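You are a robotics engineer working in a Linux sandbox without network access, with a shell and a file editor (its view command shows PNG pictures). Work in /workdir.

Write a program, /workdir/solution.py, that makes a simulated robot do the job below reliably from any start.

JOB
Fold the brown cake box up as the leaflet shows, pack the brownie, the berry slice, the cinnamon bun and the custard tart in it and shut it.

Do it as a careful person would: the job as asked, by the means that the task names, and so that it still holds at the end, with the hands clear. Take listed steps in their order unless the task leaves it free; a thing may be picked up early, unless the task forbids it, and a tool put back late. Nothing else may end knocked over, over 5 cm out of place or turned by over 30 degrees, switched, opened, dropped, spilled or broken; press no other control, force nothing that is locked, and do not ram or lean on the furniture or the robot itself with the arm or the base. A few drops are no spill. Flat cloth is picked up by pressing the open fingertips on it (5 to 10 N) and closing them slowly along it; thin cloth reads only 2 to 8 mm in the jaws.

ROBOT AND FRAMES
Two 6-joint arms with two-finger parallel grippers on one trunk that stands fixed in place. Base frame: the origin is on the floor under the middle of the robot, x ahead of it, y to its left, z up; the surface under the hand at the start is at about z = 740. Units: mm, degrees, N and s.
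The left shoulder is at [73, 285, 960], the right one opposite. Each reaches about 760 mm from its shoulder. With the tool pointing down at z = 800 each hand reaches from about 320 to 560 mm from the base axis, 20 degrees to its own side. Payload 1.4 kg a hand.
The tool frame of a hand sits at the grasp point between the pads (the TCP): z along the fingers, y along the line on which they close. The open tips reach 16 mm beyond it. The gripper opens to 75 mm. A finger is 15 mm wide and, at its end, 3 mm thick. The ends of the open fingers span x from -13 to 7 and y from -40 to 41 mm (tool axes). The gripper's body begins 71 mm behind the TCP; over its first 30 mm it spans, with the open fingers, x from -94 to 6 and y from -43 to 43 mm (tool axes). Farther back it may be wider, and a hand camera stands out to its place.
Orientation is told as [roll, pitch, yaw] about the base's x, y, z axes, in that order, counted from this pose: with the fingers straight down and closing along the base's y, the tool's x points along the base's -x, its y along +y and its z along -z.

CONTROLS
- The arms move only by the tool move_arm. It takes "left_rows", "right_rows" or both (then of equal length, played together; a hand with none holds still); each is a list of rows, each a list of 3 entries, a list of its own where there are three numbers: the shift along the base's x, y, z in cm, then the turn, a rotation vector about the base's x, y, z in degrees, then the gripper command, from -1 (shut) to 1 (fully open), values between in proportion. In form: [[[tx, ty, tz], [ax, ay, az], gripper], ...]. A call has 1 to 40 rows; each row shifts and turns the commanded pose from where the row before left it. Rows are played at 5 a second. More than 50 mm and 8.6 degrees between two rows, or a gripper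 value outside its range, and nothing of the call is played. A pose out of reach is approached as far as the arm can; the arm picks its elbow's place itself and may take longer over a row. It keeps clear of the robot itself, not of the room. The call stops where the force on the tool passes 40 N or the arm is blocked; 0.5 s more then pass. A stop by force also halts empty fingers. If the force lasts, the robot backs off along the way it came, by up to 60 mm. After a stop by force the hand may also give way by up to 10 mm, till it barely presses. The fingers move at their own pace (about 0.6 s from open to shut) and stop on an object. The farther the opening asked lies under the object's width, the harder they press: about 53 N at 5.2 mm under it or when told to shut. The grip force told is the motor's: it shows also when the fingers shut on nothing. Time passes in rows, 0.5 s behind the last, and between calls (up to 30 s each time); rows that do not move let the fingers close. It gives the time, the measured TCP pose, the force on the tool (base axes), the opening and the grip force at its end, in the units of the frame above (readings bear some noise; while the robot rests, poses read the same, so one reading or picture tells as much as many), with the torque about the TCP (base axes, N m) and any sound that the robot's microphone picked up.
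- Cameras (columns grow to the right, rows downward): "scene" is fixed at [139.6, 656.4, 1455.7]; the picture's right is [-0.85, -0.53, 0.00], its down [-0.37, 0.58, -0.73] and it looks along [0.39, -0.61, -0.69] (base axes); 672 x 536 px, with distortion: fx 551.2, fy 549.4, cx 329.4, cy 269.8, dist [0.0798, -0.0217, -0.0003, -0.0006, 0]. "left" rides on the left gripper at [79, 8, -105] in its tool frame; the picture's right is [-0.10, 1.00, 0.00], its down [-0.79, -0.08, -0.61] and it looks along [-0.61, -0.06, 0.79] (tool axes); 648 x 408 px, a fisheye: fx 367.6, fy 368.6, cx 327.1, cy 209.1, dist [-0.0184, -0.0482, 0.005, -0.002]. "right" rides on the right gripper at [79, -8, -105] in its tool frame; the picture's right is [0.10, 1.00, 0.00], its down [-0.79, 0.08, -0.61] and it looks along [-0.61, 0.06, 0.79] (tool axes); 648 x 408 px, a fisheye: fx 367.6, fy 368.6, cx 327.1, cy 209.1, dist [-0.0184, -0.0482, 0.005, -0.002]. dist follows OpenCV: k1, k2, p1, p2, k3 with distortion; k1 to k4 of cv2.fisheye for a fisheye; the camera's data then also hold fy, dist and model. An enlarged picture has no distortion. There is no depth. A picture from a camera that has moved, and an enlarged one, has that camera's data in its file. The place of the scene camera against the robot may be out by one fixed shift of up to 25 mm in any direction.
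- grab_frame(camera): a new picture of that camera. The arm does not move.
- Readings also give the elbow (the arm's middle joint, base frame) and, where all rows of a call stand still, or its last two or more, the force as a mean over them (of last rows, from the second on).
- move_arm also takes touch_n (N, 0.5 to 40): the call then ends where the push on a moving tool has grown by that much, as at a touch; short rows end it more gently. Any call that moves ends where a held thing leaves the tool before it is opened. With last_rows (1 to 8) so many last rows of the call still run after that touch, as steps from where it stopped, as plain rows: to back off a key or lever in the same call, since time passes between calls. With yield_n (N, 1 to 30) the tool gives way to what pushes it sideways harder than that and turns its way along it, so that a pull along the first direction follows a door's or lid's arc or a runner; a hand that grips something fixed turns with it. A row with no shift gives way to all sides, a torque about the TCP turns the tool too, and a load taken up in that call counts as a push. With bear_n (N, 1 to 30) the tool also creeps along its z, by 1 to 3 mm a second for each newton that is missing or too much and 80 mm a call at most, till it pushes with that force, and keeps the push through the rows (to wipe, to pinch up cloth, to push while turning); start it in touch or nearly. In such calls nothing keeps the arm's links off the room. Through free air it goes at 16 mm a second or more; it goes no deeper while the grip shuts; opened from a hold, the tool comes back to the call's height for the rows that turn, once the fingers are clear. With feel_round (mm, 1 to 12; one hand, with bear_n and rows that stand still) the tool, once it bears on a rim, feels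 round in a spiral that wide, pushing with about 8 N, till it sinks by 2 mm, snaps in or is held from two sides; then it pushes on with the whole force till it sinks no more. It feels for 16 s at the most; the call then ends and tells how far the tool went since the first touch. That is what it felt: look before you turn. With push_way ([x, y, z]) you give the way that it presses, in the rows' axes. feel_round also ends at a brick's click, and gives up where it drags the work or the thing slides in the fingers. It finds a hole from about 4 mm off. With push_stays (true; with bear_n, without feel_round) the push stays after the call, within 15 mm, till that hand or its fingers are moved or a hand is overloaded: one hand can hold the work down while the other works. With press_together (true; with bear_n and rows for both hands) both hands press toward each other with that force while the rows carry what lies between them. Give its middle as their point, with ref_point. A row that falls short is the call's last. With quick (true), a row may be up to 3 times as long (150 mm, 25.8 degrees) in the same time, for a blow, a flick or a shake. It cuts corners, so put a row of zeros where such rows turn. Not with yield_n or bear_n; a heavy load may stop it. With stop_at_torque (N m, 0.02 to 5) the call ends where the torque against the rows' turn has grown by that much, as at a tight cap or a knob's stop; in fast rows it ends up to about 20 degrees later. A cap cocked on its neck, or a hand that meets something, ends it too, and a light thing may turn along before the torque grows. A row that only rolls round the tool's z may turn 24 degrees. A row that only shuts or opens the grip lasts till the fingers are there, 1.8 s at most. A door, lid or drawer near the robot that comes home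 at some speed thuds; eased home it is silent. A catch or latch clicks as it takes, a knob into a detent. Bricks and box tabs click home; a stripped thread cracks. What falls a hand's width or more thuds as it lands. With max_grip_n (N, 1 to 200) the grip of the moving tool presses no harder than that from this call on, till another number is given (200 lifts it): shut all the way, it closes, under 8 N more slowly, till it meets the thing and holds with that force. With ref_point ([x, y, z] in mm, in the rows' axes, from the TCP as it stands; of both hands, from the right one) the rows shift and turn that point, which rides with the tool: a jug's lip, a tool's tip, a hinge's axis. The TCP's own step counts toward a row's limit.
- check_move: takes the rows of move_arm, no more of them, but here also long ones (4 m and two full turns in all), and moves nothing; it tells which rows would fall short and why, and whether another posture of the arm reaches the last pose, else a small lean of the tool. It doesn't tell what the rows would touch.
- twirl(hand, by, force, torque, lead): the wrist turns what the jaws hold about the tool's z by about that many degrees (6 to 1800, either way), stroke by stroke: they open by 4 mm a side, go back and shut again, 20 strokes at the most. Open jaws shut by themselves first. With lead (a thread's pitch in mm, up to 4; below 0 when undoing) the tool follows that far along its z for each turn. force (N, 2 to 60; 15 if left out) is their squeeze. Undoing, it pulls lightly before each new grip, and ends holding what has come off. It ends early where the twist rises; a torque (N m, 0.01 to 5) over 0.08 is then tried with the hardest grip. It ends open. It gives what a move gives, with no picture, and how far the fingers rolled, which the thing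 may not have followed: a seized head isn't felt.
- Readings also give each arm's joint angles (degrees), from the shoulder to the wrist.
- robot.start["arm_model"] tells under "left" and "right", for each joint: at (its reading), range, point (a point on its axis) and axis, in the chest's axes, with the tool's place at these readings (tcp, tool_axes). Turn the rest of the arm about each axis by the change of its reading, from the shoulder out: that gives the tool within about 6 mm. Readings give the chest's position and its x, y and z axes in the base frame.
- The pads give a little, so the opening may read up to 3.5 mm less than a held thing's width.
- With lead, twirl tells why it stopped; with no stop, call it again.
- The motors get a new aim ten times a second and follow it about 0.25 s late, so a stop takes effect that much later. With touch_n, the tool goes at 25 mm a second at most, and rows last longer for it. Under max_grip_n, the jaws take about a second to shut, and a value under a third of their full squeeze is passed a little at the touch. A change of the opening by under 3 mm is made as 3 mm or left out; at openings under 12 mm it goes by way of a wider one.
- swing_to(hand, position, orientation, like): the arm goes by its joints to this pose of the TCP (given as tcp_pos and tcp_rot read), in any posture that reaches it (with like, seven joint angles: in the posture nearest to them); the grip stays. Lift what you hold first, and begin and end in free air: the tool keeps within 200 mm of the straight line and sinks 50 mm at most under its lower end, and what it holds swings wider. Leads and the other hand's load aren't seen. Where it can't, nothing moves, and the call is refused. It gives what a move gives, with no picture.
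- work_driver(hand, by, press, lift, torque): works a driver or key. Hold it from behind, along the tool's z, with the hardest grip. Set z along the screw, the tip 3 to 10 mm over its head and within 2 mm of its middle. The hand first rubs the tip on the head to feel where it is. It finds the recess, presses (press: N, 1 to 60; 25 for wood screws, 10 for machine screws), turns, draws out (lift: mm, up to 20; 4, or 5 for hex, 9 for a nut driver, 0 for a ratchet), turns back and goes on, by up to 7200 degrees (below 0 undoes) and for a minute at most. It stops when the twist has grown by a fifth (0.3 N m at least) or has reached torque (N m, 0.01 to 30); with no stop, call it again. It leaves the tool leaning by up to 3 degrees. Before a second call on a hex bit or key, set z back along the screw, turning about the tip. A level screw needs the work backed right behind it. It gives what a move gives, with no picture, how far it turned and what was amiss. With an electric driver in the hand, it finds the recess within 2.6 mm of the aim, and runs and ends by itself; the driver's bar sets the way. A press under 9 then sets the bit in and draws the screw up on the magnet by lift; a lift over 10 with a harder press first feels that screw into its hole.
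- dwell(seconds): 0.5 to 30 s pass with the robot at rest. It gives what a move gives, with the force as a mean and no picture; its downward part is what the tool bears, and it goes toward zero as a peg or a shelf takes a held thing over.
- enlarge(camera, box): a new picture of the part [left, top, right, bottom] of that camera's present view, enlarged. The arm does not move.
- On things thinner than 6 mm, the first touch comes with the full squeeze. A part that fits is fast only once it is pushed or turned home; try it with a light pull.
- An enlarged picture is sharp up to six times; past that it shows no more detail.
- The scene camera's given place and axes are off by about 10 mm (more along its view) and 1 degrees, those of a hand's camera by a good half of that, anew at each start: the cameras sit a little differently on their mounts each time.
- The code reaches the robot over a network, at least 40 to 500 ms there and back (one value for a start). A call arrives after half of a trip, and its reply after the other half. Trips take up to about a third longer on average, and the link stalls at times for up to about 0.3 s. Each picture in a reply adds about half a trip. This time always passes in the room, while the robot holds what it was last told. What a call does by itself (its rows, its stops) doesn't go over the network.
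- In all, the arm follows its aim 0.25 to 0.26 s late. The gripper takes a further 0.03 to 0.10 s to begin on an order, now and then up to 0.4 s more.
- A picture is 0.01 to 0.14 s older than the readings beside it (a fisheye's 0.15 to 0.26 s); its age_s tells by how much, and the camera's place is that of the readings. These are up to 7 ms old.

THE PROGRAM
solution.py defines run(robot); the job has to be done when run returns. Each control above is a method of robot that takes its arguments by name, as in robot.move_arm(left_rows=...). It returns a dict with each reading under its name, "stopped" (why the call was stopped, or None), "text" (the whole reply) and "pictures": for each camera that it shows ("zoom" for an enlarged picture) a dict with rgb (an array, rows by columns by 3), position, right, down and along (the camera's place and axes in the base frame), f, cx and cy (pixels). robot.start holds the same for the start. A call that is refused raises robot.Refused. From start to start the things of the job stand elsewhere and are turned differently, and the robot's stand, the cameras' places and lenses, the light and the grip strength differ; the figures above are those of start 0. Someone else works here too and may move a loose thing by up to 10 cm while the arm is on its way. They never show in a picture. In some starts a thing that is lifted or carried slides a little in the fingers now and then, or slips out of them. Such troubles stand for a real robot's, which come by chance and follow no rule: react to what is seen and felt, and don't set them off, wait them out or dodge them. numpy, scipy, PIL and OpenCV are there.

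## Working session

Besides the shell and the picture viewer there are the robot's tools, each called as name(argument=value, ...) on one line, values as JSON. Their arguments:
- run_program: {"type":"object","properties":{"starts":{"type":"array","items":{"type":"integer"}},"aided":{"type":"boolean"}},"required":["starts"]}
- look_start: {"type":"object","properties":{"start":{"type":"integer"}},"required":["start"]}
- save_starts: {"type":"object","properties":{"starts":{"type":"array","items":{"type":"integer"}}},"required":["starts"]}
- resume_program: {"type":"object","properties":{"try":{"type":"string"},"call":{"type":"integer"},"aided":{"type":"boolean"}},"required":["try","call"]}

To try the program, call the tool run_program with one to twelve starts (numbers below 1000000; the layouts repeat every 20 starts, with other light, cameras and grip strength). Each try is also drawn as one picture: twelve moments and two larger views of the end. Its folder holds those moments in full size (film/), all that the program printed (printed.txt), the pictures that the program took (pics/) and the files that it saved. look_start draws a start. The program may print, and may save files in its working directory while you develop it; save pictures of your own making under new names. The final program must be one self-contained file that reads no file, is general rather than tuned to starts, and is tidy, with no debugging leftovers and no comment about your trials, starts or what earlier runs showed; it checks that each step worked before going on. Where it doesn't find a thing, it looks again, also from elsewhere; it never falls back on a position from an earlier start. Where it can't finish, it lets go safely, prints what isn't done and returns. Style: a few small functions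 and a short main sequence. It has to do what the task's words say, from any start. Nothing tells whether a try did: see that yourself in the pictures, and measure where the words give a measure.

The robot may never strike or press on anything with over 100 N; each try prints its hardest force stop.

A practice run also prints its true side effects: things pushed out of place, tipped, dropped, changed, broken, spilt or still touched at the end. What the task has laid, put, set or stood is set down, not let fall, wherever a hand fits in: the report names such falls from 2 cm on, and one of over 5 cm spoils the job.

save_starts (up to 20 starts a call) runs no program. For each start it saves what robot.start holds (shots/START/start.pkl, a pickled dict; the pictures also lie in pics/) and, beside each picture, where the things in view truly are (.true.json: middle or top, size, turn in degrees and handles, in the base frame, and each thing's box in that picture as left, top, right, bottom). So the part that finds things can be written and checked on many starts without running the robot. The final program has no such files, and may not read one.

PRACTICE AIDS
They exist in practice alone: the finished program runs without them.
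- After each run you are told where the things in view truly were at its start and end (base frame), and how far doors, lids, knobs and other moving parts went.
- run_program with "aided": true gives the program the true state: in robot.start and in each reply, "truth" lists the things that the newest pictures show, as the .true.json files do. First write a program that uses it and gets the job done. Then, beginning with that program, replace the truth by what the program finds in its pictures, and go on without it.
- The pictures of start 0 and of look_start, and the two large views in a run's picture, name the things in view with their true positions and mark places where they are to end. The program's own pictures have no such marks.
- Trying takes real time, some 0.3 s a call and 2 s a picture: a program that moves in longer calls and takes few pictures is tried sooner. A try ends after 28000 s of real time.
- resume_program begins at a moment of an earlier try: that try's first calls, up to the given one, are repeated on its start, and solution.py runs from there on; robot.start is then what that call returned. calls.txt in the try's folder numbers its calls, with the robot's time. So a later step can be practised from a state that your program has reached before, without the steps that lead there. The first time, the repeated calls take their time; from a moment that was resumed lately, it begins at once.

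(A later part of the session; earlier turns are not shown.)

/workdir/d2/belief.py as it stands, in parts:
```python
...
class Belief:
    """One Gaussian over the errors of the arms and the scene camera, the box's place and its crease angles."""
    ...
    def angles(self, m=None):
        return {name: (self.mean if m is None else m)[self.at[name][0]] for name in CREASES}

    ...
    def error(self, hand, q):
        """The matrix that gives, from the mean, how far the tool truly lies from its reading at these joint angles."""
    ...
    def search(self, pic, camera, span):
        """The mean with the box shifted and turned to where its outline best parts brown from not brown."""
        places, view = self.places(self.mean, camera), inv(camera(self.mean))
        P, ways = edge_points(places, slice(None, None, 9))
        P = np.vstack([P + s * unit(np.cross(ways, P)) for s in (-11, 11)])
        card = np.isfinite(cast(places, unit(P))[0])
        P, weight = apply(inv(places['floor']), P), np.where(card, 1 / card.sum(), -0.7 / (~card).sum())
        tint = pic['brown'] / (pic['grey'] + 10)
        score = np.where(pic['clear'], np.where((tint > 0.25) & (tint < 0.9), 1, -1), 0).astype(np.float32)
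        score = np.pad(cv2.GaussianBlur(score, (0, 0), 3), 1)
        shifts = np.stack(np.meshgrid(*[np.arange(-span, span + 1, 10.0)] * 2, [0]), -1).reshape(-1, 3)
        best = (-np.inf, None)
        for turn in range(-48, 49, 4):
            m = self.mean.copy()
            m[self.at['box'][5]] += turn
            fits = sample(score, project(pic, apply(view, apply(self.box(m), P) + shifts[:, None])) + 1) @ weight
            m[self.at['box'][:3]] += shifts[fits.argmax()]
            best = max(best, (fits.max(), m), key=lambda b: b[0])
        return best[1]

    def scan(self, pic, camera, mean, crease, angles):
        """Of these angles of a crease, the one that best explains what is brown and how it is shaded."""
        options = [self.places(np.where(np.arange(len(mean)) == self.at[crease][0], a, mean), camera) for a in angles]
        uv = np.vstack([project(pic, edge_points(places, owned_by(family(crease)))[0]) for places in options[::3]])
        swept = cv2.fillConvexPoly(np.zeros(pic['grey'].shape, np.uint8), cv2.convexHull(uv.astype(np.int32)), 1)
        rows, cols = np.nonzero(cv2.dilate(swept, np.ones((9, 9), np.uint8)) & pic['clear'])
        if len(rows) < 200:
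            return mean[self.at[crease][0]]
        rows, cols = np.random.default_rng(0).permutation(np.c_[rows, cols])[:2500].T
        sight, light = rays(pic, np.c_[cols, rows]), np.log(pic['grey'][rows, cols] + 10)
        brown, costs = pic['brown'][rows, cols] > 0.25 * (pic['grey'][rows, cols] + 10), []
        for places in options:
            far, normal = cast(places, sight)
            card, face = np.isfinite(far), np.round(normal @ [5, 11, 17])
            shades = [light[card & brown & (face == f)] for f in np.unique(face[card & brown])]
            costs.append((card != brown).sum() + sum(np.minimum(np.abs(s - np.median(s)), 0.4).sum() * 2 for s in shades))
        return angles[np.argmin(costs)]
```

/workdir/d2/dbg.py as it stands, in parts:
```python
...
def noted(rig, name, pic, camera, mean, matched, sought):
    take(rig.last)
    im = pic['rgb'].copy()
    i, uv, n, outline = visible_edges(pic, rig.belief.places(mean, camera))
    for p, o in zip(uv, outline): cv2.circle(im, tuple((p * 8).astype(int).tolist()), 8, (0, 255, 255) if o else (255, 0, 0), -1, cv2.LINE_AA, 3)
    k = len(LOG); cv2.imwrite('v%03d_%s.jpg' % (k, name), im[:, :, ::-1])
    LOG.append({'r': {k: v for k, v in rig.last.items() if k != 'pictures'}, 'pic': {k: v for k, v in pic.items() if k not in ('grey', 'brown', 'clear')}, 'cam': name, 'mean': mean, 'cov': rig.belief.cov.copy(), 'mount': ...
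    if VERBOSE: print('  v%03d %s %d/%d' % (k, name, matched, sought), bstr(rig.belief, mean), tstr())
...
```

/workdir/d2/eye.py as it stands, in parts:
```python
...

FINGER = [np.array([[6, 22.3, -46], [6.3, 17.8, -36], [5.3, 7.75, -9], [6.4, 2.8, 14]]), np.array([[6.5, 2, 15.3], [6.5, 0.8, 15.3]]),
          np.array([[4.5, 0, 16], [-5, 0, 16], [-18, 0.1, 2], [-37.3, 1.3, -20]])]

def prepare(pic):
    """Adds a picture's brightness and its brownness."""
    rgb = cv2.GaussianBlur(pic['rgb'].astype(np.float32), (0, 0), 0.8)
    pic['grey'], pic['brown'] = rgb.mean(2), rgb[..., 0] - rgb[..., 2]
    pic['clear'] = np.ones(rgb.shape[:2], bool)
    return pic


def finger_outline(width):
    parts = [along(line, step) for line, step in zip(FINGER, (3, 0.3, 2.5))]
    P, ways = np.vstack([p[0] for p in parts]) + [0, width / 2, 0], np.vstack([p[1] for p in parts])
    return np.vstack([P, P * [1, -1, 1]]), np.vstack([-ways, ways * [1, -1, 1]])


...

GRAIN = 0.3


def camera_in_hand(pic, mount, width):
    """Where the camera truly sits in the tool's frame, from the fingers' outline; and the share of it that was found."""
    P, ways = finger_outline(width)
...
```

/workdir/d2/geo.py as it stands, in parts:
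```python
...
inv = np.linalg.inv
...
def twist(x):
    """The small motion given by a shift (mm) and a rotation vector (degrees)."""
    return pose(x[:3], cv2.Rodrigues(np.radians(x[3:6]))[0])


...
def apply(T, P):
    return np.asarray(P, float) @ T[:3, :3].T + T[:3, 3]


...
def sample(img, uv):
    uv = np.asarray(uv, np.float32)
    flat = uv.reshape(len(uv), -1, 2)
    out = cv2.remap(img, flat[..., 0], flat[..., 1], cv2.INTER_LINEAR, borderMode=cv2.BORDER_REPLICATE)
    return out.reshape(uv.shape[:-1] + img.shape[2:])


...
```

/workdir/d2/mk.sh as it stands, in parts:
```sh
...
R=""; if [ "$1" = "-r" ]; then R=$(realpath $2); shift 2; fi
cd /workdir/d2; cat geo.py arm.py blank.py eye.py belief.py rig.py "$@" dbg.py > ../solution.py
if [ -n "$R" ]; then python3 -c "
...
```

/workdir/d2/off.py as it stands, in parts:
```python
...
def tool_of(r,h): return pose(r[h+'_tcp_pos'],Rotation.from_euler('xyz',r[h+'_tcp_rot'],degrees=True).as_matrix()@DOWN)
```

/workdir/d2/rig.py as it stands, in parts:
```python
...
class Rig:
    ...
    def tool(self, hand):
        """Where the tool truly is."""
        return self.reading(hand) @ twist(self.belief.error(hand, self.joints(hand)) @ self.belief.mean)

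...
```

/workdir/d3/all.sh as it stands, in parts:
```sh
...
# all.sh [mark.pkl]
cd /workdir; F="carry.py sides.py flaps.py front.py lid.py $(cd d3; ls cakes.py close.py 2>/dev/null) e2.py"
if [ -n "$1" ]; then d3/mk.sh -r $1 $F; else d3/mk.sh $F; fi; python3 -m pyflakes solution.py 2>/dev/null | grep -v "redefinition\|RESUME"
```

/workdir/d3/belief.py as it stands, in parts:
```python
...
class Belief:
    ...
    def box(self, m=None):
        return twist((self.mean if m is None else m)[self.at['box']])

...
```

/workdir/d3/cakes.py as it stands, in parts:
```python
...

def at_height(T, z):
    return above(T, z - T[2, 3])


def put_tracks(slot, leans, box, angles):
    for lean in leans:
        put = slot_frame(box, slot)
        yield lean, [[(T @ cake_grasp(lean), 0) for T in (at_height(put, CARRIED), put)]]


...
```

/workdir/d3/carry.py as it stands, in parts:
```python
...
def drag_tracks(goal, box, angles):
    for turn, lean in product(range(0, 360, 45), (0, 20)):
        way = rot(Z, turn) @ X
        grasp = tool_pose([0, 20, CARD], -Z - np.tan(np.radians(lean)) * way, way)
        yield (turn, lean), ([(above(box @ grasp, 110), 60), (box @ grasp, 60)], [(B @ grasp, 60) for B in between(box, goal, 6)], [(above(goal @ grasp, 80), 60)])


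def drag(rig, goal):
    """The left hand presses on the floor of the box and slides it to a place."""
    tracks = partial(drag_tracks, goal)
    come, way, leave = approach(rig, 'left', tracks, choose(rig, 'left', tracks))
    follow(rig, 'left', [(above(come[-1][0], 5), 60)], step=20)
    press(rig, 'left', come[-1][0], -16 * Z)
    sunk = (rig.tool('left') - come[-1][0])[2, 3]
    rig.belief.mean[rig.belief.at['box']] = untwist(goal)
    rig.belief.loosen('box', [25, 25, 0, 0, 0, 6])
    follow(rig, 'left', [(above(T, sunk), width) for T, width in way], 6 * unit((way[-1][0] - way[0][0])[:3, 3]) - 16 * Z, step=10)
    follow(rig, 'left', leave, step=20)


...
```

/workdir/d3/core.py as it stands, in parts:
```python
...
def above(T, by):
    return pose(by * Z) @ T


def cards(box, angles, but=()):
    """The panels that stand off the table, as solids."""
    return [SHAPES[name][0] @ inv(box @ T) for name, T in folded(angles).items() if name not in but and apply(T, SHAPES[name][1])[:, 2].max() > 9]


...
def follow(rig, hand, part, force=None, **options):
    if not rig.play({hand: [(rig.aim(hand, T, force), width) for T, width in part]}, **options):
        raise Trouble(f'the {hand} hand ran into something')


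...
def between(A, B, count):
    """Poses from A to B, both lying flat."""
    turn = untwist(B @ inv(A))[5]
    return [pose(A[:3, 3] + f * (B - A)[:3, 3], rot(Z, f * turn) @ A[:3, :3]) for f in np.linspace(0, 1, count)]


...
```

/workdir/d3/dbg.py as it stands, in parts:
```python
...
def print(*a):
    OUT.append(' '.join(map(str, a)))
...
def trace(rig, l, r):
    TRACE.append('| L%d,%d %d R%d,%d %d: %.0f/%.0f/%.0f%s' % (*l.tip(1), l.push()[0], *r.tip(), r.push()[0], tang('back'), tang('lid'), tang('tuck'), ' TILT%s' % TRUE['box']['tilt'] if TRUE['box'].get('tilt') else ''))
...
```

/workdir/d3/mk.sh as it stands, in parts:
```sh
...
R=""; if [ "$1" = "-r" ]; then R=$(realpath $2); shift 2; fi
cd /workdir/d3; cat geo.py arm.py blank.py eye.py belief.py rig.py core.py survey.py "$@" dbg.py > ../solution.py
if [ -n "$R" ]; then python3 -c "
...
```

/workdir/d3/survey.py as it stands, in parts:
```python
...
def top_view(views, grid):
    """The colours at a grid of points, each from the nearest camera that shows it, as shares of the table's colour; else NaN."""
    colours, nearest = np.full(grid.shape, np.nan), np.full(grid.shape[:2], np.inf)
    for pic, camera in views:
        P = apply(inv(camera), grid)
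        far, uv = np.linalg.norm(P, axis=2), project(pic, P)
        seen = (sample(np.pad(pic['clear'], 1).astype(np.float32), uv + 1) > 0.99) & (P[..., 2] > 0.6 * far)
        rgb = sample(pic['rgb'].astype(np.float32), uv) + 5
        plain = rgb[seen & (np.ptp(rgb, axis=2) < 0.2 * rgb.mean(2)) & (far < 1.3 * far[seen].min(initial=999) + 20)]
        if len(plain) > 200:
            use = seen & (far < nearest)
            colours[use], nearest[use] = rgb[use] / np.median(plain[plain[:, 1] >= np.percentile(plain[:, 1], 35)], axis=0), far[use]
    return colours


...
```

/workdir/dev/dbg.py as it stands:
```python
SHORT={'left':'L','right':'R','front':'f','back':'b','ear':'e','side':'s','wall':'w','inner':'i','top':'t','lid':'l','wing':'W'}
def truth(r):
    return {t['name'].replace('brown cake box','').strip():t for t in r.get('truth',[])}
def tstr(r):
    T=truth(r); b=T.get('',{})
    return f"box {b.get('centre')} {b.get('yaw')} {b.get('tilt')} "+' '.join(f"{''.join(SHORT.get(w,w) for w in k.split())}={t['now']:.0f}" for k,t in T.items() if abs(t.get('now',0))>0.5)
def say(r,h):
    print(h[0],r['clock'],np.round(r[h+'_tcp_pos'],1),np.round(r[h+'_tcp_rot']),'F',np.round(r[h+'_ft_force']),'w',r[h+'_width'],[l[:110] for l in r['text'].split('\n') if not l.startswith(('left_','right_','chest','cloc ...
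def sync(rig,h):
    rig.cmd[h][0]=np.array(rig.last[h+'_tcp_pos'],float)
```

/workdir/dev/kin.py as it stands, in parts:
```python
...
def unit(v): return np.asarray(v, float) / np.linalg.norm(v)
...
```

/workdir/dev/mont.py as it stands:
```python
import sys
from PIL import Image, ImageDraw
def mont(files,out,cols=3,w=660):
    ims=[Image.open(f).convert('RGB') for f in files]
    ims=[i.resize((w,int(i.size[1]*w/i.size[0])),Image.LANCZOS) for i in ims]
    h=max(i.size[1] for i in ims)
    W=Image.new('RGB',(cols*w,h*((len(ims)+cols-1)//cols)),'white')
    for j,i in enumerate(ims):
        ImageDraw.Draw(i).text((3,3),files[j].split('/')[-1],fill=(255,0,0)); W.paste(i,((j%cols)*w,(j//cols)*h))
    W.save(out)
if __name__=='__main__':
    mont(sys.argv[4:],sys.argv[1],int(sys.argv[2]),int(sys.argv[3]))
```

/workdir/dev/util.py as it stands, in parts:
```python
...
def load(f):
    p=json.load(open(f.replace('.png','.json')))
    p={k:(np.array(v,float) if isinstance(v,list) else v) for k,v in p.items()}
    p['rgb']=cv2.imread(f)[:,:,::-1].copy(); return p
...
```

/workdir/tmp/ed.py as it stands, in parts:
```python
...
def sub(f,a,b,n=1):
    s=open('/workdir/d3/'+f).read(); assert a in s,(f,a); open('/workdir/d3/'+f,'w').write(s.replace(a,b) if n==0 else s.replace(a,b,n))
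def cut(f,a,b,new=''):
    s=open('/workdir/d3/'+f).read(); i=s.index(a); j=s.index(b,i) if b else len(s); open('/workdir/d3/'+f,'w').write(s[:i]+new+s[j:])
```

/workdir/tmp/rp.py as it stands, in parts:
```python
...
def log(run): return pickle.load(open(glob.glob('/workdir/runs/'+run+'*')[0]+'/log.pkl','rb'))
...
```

```bash
cd /workdir; cat > tmp/e.py <<'E'
exec(open('tmp/ed.py').read())
cut('eye.py','def prepare','def finger_outline','''def prepare(pic):
    """Adds a picture's colours, its brightness and its brownness. The gripper at its foot, and all of about that hue, count as grey."""
    rgb = cv2.GaussianBlur(pic['rgb'].astype(np.float32), (0, 0), 0.8)
    hues = (rgb + 1) / (rgb.mean(2, keepdims=True) + 1)
    plain = (np.abs(hues - np.median(hues[-25:, 220:440], axis=(0, 1))).max(2) < 0.07) & (rgb.max(2) < 245) & (rgb.min(2) > 15)
    rgb = np.where(rgb < 250, np.minimum(rgb / np.median(hues[plain][::9], axis=0), 255), rgb)
    pic['colour'], pic['grey'], pic['brown'] = rgb, rgb.mean(2), rgb[..., 0] - rgb[..., 2]
    return pic


''')
sub('eye.py','> 0.25)','> BROWN)',0); sub('eye.py','< 0.25)','< BROWN)',0)
sub('eye.py','''

GRAIN = 0.3

''','\n')
sub('eye.py','FINGER = [','BROWN, GRAIN = 0.22, 0.3\nFINGER = [')
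sub('belief.py','tint > 0.25','tint > BROWN'); sub('belief.py','> 0.25 * (pic','> BROWN * (pic')
sub('survey.py',"sample(pic['rgb'].astype(np.float32), uv)","sample(pic['colour'], uv)")
sub('dbg.py',"('grey', 'brown', 'clear')","('grey', 'brown', 'clear', 'colour')",0)
cut('cakes.py','def at_height','def put_tracks')
sub('core.py','def cards(','''def at_height(T, z):
    return above(T, z - T[2, 3])


def cards(''')
sub('carry.py','''    sunk = (rig.tool('left') - come[-1][0])[2, 3]
''','')
sub('carry.py','''    follow(rig, 'left', [(above(T, sunk), width) for T, width in way], 6 * unit((way[-1][0] - way[0][0])[:3, 3]) - 16 * Z, step=10)
''','''    for T, width in way[1:]:
        follow(rig, 'left', [(at_height(T, rig.tool('left')[2, 3]), width)], 6 * unit((T - way[0][0])[:3, 3]) - 16 * Z, step=10)
''')
sub('carry.py','between(box, goal, 6)], [(above(goal','between(box, goal, 8)], [(above(goal')
E
python3 tmp/e.py; grep -n "'rgb'" d3/{eye,belief,rig,core,survey,cakes,blank}.py | cut -c1-100; sed -n '/rolled/,$p' runs/087_start66/trace.txt | cut -c1-110 | tr '\n' '~' | sed 's/~    */ → /g' | tr '~' '\n'; echo; sed -n '/rolled/,$p' runs/087_start76/trace.txt | cut -c1-110 | tr '\n' '~' | sed 's/~    */ → /g' | tr '~' '\n'
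```

```text
d3/eye.py:12:    rgb = cv2.GaussianBlur(pic['rgb'].astype(np.float32), (0, 0), 0.8)
d3/blank.py:100:    rows, cols = pic['rgb'].shape[:2]
  rolled 147 w4.3 [  2.  -0. -25.] → side+=84/84 ear+-=-13/-13 ear++=-13/-13 
  place room 12 [435. 240.  -8.]
  room 14 (0, 1, -25, 1) → 
  room 20 (0, 1)
  rolled 149 w3.4 [ -2.   1. -21.] → side+=88/88 ear+-=-16/-16 
  place room 14 [395. 265.   0.]
  room 26 (-20, 1, -25, -1) → 
  room 6 (-35, -1, 20)
  bite -0: 0 0 0 → 
  place room 14 [395. 265.   0.]
  room 53 (0, 1, 25, -1) → 
  room 8 (-35, -1, 20)
  bite 0: 0 0 0 → 
  place room 14 [395. 265.   0.]
  bite 0: 0 0 0 → 
  place room 14 [395. 265.   0.]
  bite 0: 0 0 0 → 
  place room 14 [395. 265.   0.]
  bite 0: 0 0 0 → 
  place room 14 [395. 265.   0.]
  bite 0: 0 0 0 → 
  bite 0: 4 4 4 → side-=5/4 
  bite 5: 29 41 47 → side-=22/21 
  bite 22: 44 49 52 → 
  place room 14 [395. 265.   0.]
  bite 24: 49 63 69 → side-=33/34 
  place room 14 [395. 265.   0.]
  bite 34: 62 75 86 97 102 109 → side-=59/58 
  place room 14 [395. 265.   0.]
  bite 59: 80 94 105 112 118 123 127 → side-=71/71 
CRASH Trouble('could not raise the left side wall') [('raise_sides', 1265), ('until', 1085)] T[404 255 742 -1.

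  rolled 147 w4.4 [ -3.  -1. -21.] → side+=84/83 ear+-=-12/-12 ear++=-12/-12 
  rolled 149 w3.7 [  1.  -1. -22.] → 
  place room 29 [375. 190.   8.]
  room 46 (0, 1, 25, -1) → 
  room 25 (0, -1, 20)
  bite 0: 27 39 18 → side-=20/18 
  bite 19: 45 58 64 → side-=30/30 
  bite 31: 57 70 74 68 67 66 66 → side-=38/38 
  bite 39: 64 77 83 81 83 86 95 → side-=49/49 
  place room 30 [375. 190.   8.]
  room 44 (0, 1, 25, -1) → 
  room 25 (0, -1, 20)
  bite 49: 78 92 103 114 118 120 126 128 → side-=71/71 
  bite 71: 94 107 119 125 130 → 
== mark b call 243 470s T[382 186 742 9.0 ear+-=-11 side-=74 side+=86 ear++=-14]
  room 31 (166, 12, 0, -35, -1)
  rolled 164 w2.1 [ -1.   3. -12.] → ear-+=86/86 
  room 32 (166, 12, 0, -20, -1)
  rolled 164 w2.3 [  4.  -7. -27.] → ear--=87/86 
  room 37 (166, 12, 0, 0, 1)
  rolled 160 w2.1 [ 3.  0. -8.] → ear++=82/83 
  rolled 161 w2.1 [ -1.   1. -13.] → ear++=83/89 
  rolled 161 w2.1 [ -2.  -1. -10.] → ear++=83/92 
  place room 37 [395. 190.   0.]
  room 41 (0, -1, 25, 1) → ear++=84/91 
  room 37 (166, 12, 0, 0, 1)
  rolled 159 w2.1 [ -1.  -2. -12.] → ear++=82/89 
  rolled 159 w2.1 [ 2. -1. -9.] → 
  place room 37 [395. 190.   0.]
  room 40 (0, -1, 25, 1) → 
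  room 37 (166, 12, 0, 0, 1)
  rolled 160 w2.1 [  3.  -1. -10.] → ear++=84/90 
  rolled 161 w2.1 [ -1.  -0. -14.] → ear++=84/90 
CRASH Trouble('could not fold an ear in') [('fold_ears', 1341), ('until', 1085)] T[407 172 742 10.0 ear--=85 s
```

```bash
cd /workdir; cat tmp/t2.py; cat > tmp/q3.py <<'E'
import pickle,sys,numpy as np
L=pickle.load(open('/workdir/runs/%s/log.pkl'%sys.argv[1],'rb'))
print([(k,round(e['r']['clock']),e['cam'][0],*map(int,e['score'])) for k,e in enumerate(L) if 'pic' in e and float(sys.argv[2])<e['r']['clock']<float(sys.argv[3])])
E
python3 tmp/q3.py 087_start66 300 480; grep -h "bite -\?[0-3]:" runs/08[3-7]*/trace.txt | awk '{print ($NF>10)?"ok":"miss"}' | sort | uniq -c;  grep -c "bite -\?[0-3]: .* -\?[0-9]$" runs/08[3-7]*/trace.txt | grep -v ":0"
```

```text
import os; os.environ['MODS']='geo arm blank eye belief rig core survey'
exec(open('/workdir/tmp/rp.py').read().split("if __name__")[0])
b=Belief(); t0,t1=map(float,sys.argv[2:4]); names=sys.argv[4].split(',')
for k,e in enumerate(log(sys.argv[1])):
    if 'pic' in e: b.mean=e['mean']; continue
    r=e['r']
    if 'cakes' in e or not t0<=r['clock']<=t1: continue
    out=[]
    for hand in SIDE:
        q=np.delete(np.array(r[hand+'_joint angles'],float),2); T=inv(b.box())@tool_of(r,hand)@twist(b.error(hand,q)@b.mean); w=r[hand+'_width']
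        out+=[apply(T,[0,SIDE[hand]*w/2,16]).round().astype(int),'w%.0f'%w,'F',(-np.array(r[hand+'_ft_force'])@b.box()[:3,:3]).round().astype(int),'|']
    tr={t['name'].replace('brown cake box','').strip():t for t in r.get('truth') or []}
    print(k,'%.0f'%r['clock'],*out,[round(tr[n]['now']) if n in tr else None for n in names],tr.get('',{}).get('centre'),tr.get('',{}).get('yaw'),tr.get('',{}).get('tilt'))
[(128, 311, 'l', 132, 142), (130, 313, 'l', 97, 108), (139, 334, 'l', 136, 141), (141, 342, 'l', 258, 261), (143, 346, 'l', 162, 165), (145, 350, 'l', 162, 175), (152, 369, 'l', 141, 146), (154, 373, 'l', 99, 99), (169, 402, 'l', 135, 143), (171, 410, 'l', 111, 133), (178, 429, 'l', 139, 144), (180, 432, 'l', 99, 99), (193, 457, 'l', 132, 142), (195, 461, 'l', 98, 98)]
     21 miss
     52 ok
runs/083_start40/trace.txt:1
runs/083_start51/trace.txt:2
runs/085_start44/trace.txt:1
runs/085_start46/trace.txt:1
runs/085_start59/trace.txt:1
runs/086_start51/trace.txt:2
runs/087_start62/trace.txt:1
runs/087_start63/trace.txt:1
runs/087_start66/trace.txt:7
runs/087_start78/trace.txt:2
runs/087_start87/trace.txt:2
```

```bash
cd /workdir; cat > tmp/b1.py <<'E'
import os,glob; os.environ['MODS']='geo arm blank eye belief rig core survey'
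exec(open('/workdir/tmp/rp.py').read().split("if __name__")[0])
for d in sorted(glob.glob('/workdir/runs/'+sys.argv[1])):
    try: L=pickle.load(open(d+'/log.pkl','rb'))
    except Exception: continue
    b=Belief(); E=[]
    for k,e in enumerate(L):
        if 'pic' in e: b.mean=e['mean']; continue
        if 'cakes' in e: break
        r=e['r']; q=np.delete(np.array(r['left_joint angles'],float),2); T=inv(b.box())@tool_of(r,'left')@twist(b.error('left',q)@b.mean)
        E.append((k,r['clock'],T,r['left_width'],-np.array(r['left_ft_force'])@b.box()[:3,:3],dict(b.angles()),q))
    for i in range(1,len(E)-6):
        k,t,T,w,F,a,q=E[i]; s=int(np.sign(T[0,3]))
        if w>73.5 and F[2]<-9 and E[i+1][3]<73.5 and a['side',s]<4 and abs(T[0,3])>90:
            after=[e[5]['side',s] for e in E[i:i+14]][-1]
            tips=sorted(apply(T,[[0,-w/2,16],[0,w/2,16]]).tolist(),key=lambda p:abs(p[0]))
            print(d[-11:],'%4.0f'%t,'%+d'%s,'in %.0f,%.1f out %.0f,%.1f v%.0f'%(abs(tips[0][0]),tips[0][2],abs(tips[1][0]),tips[1][2],tips[0][1]),'lean %.0f'%np.degrees(np.arcsin(T[1,2])),'F%.0f'%F[2],'w',[round(e[3]) for e in E[i+1:i+4]],'F',[round(e[4][2]) for e in E[i+1:i+4]],'q4 %.0f'%q[4],'-> %.0f'%after)
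E
python3 tmp/b1.py '087*'
```

```text
(no output)
```

```bash
cd /workdir; ls -la runs/087_start66/log.pkl; sed -i 's/    except Exception: continue/    except FileNotFoundError: continue/' tmp/b1.py; python3 tmp/b1.py '087*' 2>&1 | tail -45
```

```text
-rw-r--r-- 1 agent agent 49188190 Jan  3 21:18 runs/087_start66/log.pkl
```

```bash
cd /workdir; python3 tmp/t2.py 087_start66 350 369 "left side" | cut -d'|' -f1
```

```text
144 350 [ 61 -52  91] w60 F [4 0 0] 
146 353 [ 91 -56  27] w60 F [-1  0 -1] 
147 355 [120 -58  25] w2 F [-2  1 -4] 
148 358 [ 94 -22  24] w2 F [-4  2 -7] 
149 360 [ 77 -23  25] w40 F [0 0 0] 
150 362 [ 69 -43  89] w40 F [0 0 1] 
```

```bash
cd /workdir; python3 tmp/t2.py 087_start66 370 402 "left side" | cut -d'|' -f1; python3 dev/mont.py /tmp/m.jpg 2 648 runs/087_start66/v154* runs/087_start66/v169*
```

```text
153 373 [-58 -42  87] w75 F [-1  0  1] 
155 376 [-68 -40  14] w75 F [ 0  1 -2] 
156 377 [-70 -41  13] w75 F [-1  0  1] 
157 378 [-69 -41   6] w75 F [ 1 -1  0] 
158 379 [-71 -40   5] w75 F [ 0 -1 -2] 
159 380 [-71 -40   4] w75 F [-1  1 -6] 
160 382 [-71 -39   4] w75 F [  1   1 -12] 
161 383 [-72 -38   3] w75 F [  2   0 -16] 
162 384 [-72 -38   3] w75 F [  4  -1 -23] 
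163 390 [-75 -39   3] w65 F [  1   0 -16] 
164 393 [-74 -39   4] w60 F [  4   0 -17] 
165 394 [-74 -39   5] w55 F [  3   0 -16] 
166 396 [-73 -39   5] w48 F [  2   0 -14] 
167 400 [-57 -42  88] w75 F [-2  1  0] 
```

View /tmp/m.jpg

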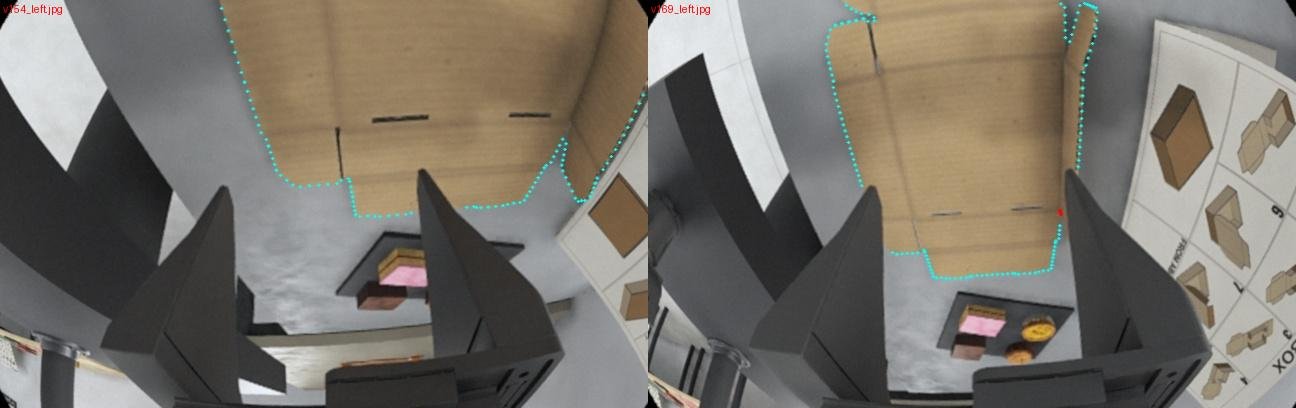

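```bash
cd /workdir; cat tmp/b1.py | wc -l; python3 -X faulthandler tmp/b1.py '087_start66'; echo rc $?; python3 tmp/b1.py '087_start[78]*'; echo rc $?
```

```text
17
rc 0
rc 0
```

```bash
cd /workdir; sed -n 1,6p d3/belief.py >/dev/null; sed -n '/^class Belief/,/def loosen/p' d3/belief.py | head -48; sed -i "s/        if 'cakes' in e: break/        if 'views' in e: break/" tmp/b1.py; sed -i "s/^    for i in range(1,len(E)-6):/    if len(sys.argv)>2: print(len(E),[(e[0],e[3],round(e[4][2]),round(e[2][0,3]),round(e[5]['side',-1])) for e in E if 160<e[0]<165])\n&/" tmp/b1.py; python3 tmp/b1.py 087_start66 v
```

```text
class Belief:
    """One Gaussian over the errors of the arms, the box's place and its crease angles."""

    def __init__(self):
        spreads = {'box': [150, 150, 4, 0.2, 0.2, 30], **{name: [0.05] for name in CREASES}}
        for hand in SIDE:
            spreads[hand], spreads[hand, 'slack'] = [1, 1, 1, 2, 2, 2, 5, 5, 3], SLACK
        ends = np.cumsum([len(s) for s in spreads.values()])
        self.at = {name: np.arange(end - len(s), end) for (name, s), end in zip(spreads.items(), ends)}
        self.mean, self.cov = np.zeros(ends[-1]), np.diag(np.concatenate(list(spreads.values()))**2)
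        self.mean[self.at['box'][:3]] = 380, 120, TABLE

    def box(self, m=None):
        return twist((self.mean if m is None else m)[self.at['box']])

    def angles(self, m=None):
        return {name: (self.mean if m is None else m)[self.at[name][0]] for name in CREASES}

    def spread(self, name):
        return np.sqrt(np.diag(self.cov)[self.at[name]])

    def unsure(self):
        return [name for name in CREASES if self.spread(name)[0] > 5]

    def error(self, hand, q):
        """The matrix that gives, from the mean, how far the tool truly lies from its reading at these joint angles."""
        T, points, axes = chain(hand, q)
        A = np.zeros((6, len(self.mean)))
        shift = np.vstack([np.radians(np.cross(axes, T[:3, 3] - points)), np.eye(3)])
        A[:, self.at[hand]] = np.hstack([shift @ T[:3, :3], np.vstack([axes, np.zeros((3, 3))]) @ T[:3, :3]]).T
        A[:, self.at[hand, 'slack']] = np.eye(6)
        return A

    def joints(self, hand, T):
        """About the joint readings at which the tool truly has this pose."""
        error = self.mean[self.at[hand]]
        return ik(hand, pose(-error[6:]) @ T) - error[:6]

    def loosen(self, name, spread, keep=1.0):
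291 [(161, 74.8, -16, -109, 15), (162, 74.8, -23, -110, 15), (163, 65.0, -16, -108, 15), (164, 60.2, -17, -98, 15)]
```

```bash
cd /workdir; sed -i "s/a\['side',s\]<4/abs(a['side',s]-15)<3/; s/after=.*/after=[x['true'][('side',s)]['now'] for x in L[k:] if 'pic' in x][0]/" tmp/b1.py; python3 tmp/b1.py '087*' | cut -c10-
```

```text
62   62 +1 in 68,3.0 out 143,0.7 v-8 lean -10 F-21 w [67, 63, 55] F [-19, -28, -26] q4 80 -> 2
62   86 +1 in 67,0.9 out 141,-3.1 v-6 lean -10 F-24 w [66, 63, 59] F [-25, -25, -25] q4 80 -> 20
62  288 -1 in 70,5.5 out 145,3.0 v30 lean -20 F-19 w [70, 67, 63] F [-20, -19, -18] q4 72 -> 21
63   78 +1 in 68,0.2 out 142,-2.8 v7 lean 10 F-20 w [66, 62, 56] F [-16, -24, -23] q4 99 -> 18
63  338 -1 in 73,3.3 out 148,2.4 v-7 lean -20 F-25 w [67, 63, 55] F [-24, -26, -24] q4 71 -> 5
66   71 +1 in 66,0.9 out 141,-2.5 v5 lean 10 F-24 w [67, 65, 61] F [-23, -26, -24] q4 99 -> 15
66  384 -1 in 72,3.1 out 147,1.7 v-38 lean -20 F-23 w [65, 60, 55] F [-16, -17, -16] q4 69 -> 0
66  441 -1 in 74,4.5 out 148,1.3 v-41 lean -20 F-21 w [60, 55, 48] F [-23, -20, -15] q4 70 -> 0
66  469 -1 in 70,2.8 out 144,2.3 v-41 lean -20 F-24 w [68, 61, 54] F [-22, -21, -18] q4 69 -> 0
66  502 -1 in 73,5.8 out 147,1.4 v-40 lean -20 F-18 w [62, 55, 48] F [-15, -15, -19] q4 70 -> 0
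66  561 -1 in 74,2.6 out 148,0.5 v-39 lean -20 F-26 w [62, 54, 47] F [-27, -29, -21] q4 70 -> 0
71   71 +1 in 69,2.1 out 143,-0.8 v6 lean 10 F-19 w [67, 65, 60] F [-20, -22, -18] q4 101 -> 20
73   49 +1 in 68,2.5 out 143,-0.5 v-7 lean -10 F-22 w [66, 64, 60] F [-23, -24, -24] q4 80 -> 20
73  227 -1 in 70,3.5 out 145,1.3 v29 lean -20 F-22 w [68, 64, 61] F [-25, -24, -23] q4 76 -> 20
75   43 +1 in 68,3.1 out 143,0.3 v-6 lean -10 F-20 w [67, 65, 61] F [-20, -25, -22] q4 80 -> 20
75  221 -1 in 72,5.2 out 147,3.2 v-4 lean -19 F-21 w [67, 65, 61] F [-23, -21, -19] q4 74 -> 18
76   43 +1 in 70,3.5 out 145,0.9 v7 lean 10 F-19 w [66, 64, 61] F [-22, -26, -24] q4 98 -> 20
76  303 -1 in 69,4.3 out 144,2.1 v-5 lean -20 F-25 w [67, 65, 61] F [-24, -23, -17] q4 72 -> 18
78   49 +1 in 69,1.6 out 144,-1.3 v7 lean 10 F-23 w [65, 59, 52] F [-23, -25, -24] q4 102 -> 2
78   88 +1 in 70,2.9 out 145,-0.7 v5 lean 11 F-20 w [63, 57, 52] F [-20, -19, -19] q4 102 -> 14
78  346 -1 in 73,3.1 out 147,1.9 v-40 lean -20 F-20 w [61, 55, 48] F [-10, -14, -16] q4 74 -> 1
78  372 -1 in 73,3.1 out 147,0.5 v-42 lean -20 F-27 w [61, 58, 52] F [-26, -28, -17] q4 75 -> 13
87   72 +1 in 67,0.7 out 142,-1.7 v8 lean 10 F-21 w [66, 64, 60] F [-21, -26, -24] q4 99 -> 19
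87  351 -1 in 71,4.6 out 146,2.8 v-40 lean -20 F-23 w [66, 58, 51] F [-24, -20, -15] q4 72 -> 3
```

```bash
cd /workdir; cat > d3/tr.sh <<'E'
#!/bin/bash
# tr.sh RUN from-pattern
sed -n "/$2/,\$p" /workdir/runs/$1/trace.txt | cut -c1-${3:-130} | tr '\n' '~' | sed 's/~    */ → /g' | tr '~' '\n'
E
chmod +x d3/tr.sh; d3/tr.sh 087_start75 "mark c"; echo; d3/tr.sh 087_start78 "mark e"
```

```text
== mark c call 314 595s T[426 212 742 -12.0 side-=73 ear--=85 ear-+=90 ear+-=88 ear++=92]
  place room 25 [370. 170.  -3.]
  room 29 (30, 1, -35, 1) → front=16/15 ear++=86/92 
  room 26 (50, 25, 1) (15, -1, 15)
  65/6/6 85/6/6 90/12/10 91/37/13 90/61/12 90/85/10 90/98/22 90/98/48
  closed w9.1 90 74 107 90 90.0 → front=87/90 rim=60/70 inner=50/106 side-=90/90 ear--=86/90 ear++=88/92 ?inner 
  52/53/63 52/53/63 58/53/62 84/53/61 90/53/61 90/53/61 79/55/62 81/55/67
  ! 752 ['stopped in row 1: the force at 43 N']
Another try to fold the front wall: the right hand ran into something. → front=56/52 rim=45/52 inner=60/59 side-=81/82 
  52/52/59 52/52/59 58/60/56 81/62/50 90/77/50 86/65/78 89/79/88 89/79/88
  closed w0.0 88 75 87 89 89.7
Another try to fold the front wall: the right hand missed the front wall.
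  ! 822 ['right hand out of reach: row 9 (row 9: joint 4 at its end (1 is at the shoulder); short by 8.0 mm and 0.0 degrees)'] → front=51/51 rim=55/52 inner=53/59 
  51/52/59 51/52/59 54/58/59 75/66/47 87/65/40 90/68/35 90/70/32 90/72/30
  ! 874 ['stopped in row 1: the force at 43 N']
Another try to fold the front wall: the right hand ran into something. → front=63/52 inner=14/31 side-=77/76 
  52/56/31 52/56/31 56/56/31 83/56/30 90/56/30 90/56/30 89/64/36 84/71/42
  ! 927 ['stopped in row 7: the force at 42 N']
Another try to fold the front wall: the right hand ran into something. → front=62/52 inner=14/31 
  52/56/31 52/56/31 53/56/31 61/56/31 51/40/78 60/24/97 67/23/97 66/23/97
  closed w50.4 56 40 81 91 90.3 → front=47/49 rim=34/29 inner=48/50 
CRASH Trouble('could not fold the front wall') [('raise_front', 1441), ('until', 1085)] T[365 167 742 -8.0 side-=76 front=49 rim=2

== mark e call 431 971s T[370 130 741 5.0 back=82 ear++=89 lid=50]
  place room 10 [430. 195.   8.]
  room 11 (135, 12, -15, 0, 1)
  rolled 127 w2.7 [-2. -3.  1.] → back=27/34 tuck=-1/-10 wing-=61/62 
  room 12 (0, 1)
  squeezed 172 w5.9 → back=25/34 lid=46/48 tuck=-6/-7 wing-=97/97 
  place room 11 [355. 140.  30.]
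  room 38 (135, 12, 0, 0, -1)
  rolled 134 w2.0 [-2. -1. -2.] → back=21/23 lid=50/48 wing+=65/69 
  room 45 (0, -1)
  squeezed 172 w4.2 → lid=46/47 wing+=99/98 
  place room 12 [400. 170.   0.]
  room 38 (38, 40, -1)
  rolled 118 w2.0 [-0.  1. -1.] → back=19/23 tuck=44/61 ?tuck 
  place room -19 [360. 170. -16.]
  ! 1208 ["right hand out of reach: row 8 (row 8: the arm would meet the robot's body; short by 7.0 mm and 2.0 degrees)"]
  ! 1209 ["right hand out of reach: row 1 (row 1: the arm would meet the robot's body; short by 7.0 mm and 3.0 degrees)"]
  ! 1210 ["right hand out of reach: row 1 (row 1: the arm would meet the robot's body; short by 7.0 mm and 2.0 degrees)"]
  ! 1211 ["right hand out of reach: row 1 (row 1: the arm would meet the robot's body; short by 8.0 mm and 2.0 degrees)"]
  ! 1212 ["right hand out of reach: row 1 (row 1: the arm would meet the robot's body; short by 8.0 mm and 2.0 degrees)"]
  ! 1213 ["right hand out of reach: row 1 (row 1: the arm would meet the robot's body; short by 8.0 mm and 2.0 degrees)"]
  ! 1214 ["right hand out of reach: row 1 (row 1: the arm would meet the robot's body; short by 8.0 mm and 2.0 degrees)"]
  ! 1215 ["right hand out of reach: row 1 (row 1: the arm would meet the robot's body; short by 8.0 mm and 2.0 degrees)"]
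  ! 1216 ["right hand out of reach: row 1 (row 1: the arm would meet the robot's body; short by 8.0 mm and 2.0 degrees)"]
  ! 1217 ["right hand out of reach: row 1 (row 1: the arm would meet the robot's body; short by 8.0 mm and 2.0 degrees)"]
  room -19 (38, 20, -1)
Another try to fold the tuck in: there is no room to work.
  ! 1219 ["right hand out of reach: row 5 (row 5: the arm would meet the robot's body; short by 14.0 mm and 0.0 degrees)"]
  ! 1221 ["right hand out of reach: row 1 (row 1: the arm would meet the robot's body; short by 30.0 mm and 0.0 degrees)"]
  ! 1222 ["right hand out of reach: row 1 (row 1: the arm would meet the robot's body; short by 27.0 mm and 0.0 degrees)"]
  ! 1223 ["right hand out of reach: row 1 (row 1: the arm would meet the robot's body; short by 31.0 mm and 0.0 degrees)"]
  ! 1224 ["right hand out of reach: row 1 (row 1: the arm would meet the robot's body; short by 29.0 mm and 0.0 degrees)"]
CRASH Trouble('the right arm did not get through') [('fold_lid_flaps', 1551), ('until', 1083), ('inspect', 1064), ('<genexpr>', 10
```

```bash
cd /workdir; python3 tmp/q3.py 087_start78 1140 1200;  python3 tmp/q3.py 087_start76 670 710; python3 tmp/t2.py 087_start75 660 712 "front wall,wall top,inner wall" | cut -d'|' -f2,3 | cut -d']' -f1-3 | tr '\n' ';' | sed 's/  */ /g'
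```

```text
[(487, 1141, 'l', 130, 149), (496, 1160, 'l', 148, 164), (498, 1167, 'l', 216, 244), (500, 1172, 'l', 149, 181)]
[(348, 687, 'l', 152, 169), (350, 691, 'l', 138, 156), (359, 708, 'l', 145, 165)]
 [ 23 -92 12] w9 F [ 0 -2 -10] | [90, 71, 109; [ 23 -92 12] w9 F [ 1 1 -6] | [90, 74, 107; [ 20 -113 110] w45 F [-1 0 0] | [90, 70, 108; [ 21 -89 89] w0 F [ 1 1 -1] | [90, 70, 108; [ 21 -86 61] w0 F [ 1 0 -1] | [90, 70, 108; [ 22 -85 62] w0 F [ 1 2 -1] | [90, 70, 108; [ 21 -86 61] w0 F [ 0 -1 -1] | [90, 70, 108; [ 18 -91 53] w0 F [-3 -2 0] | [90, 70, 108; [ 17 -92 47] w0 F [ 2 2 -3] | [90, 70, 108; [ 17 -94 45] w0 F [ 0 1 -18] | [90, 70, 108; [ 15 -96 42] w0 F [ 0 2 -25] | [90, 70, 108; [ 22 -87 101] w0 F [0 1 1] | [90, 70, 107; [ -9 -88 87] w0 F [-2 -2 0] | [90, 70, 107; [ -9 -84 65] w0 F [ 1 0 -2] | [90, 70, 107; [ -8 -86 61] w0 F [-1 0 0] | [90, 70, 107; [ -8 -85 61] w0 F [-1 0 -1] | [90, 70, 107; [ -9 -87 60] w0 F [-2 -2 -1] | [90, 70, 107; [-11 -90 54] w0 F [-1 -2 0] | [90, 70, 107; [-12 -92 49] w0 F [ 0 0 -2] | [90, 70, 107; [-13 -94 45] w0 F [ 2 2 -15] | [90, 70, 107; [-15 -96 43] w0 F [ -1 1 -26] | [90, 70, 107; [ -9 -87 100] w0 F [2 1 1] | [90, 70, 106; [ -9 -86 101] w0 F [0 0 1] | [90, 70, 106; [-103 -759 197] w75 F [1 1 1] | [90, 70, 106; [-103 -759 197] w75 F [-1 1 -1] | [90, 70, 106; [-105 -764 197] w75 F [0 2 0] | [90, 70, 106; [-111 -763 197] w75 F [-2 1 0] | [90, 70, 106;
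```

```bash
cd /workdir; python3 tmp/q3.py 087_start75 695 730; python3 dev/mont.py /tmp/m.jpg 3 520 runs/087_start78/v{496,498,500}* runs/087_start76/v{348,359}* $(ls runs/087_start75/v3[89]* | head -1)
```

```text
[(380, 696, 'l', 76, 98), (382, 703, 'l', 257, 275), (384, 709, 'l', 144, 164), (386, 716, 'l', 100, 145), (394, 729, 'r', 85, 121)]
```

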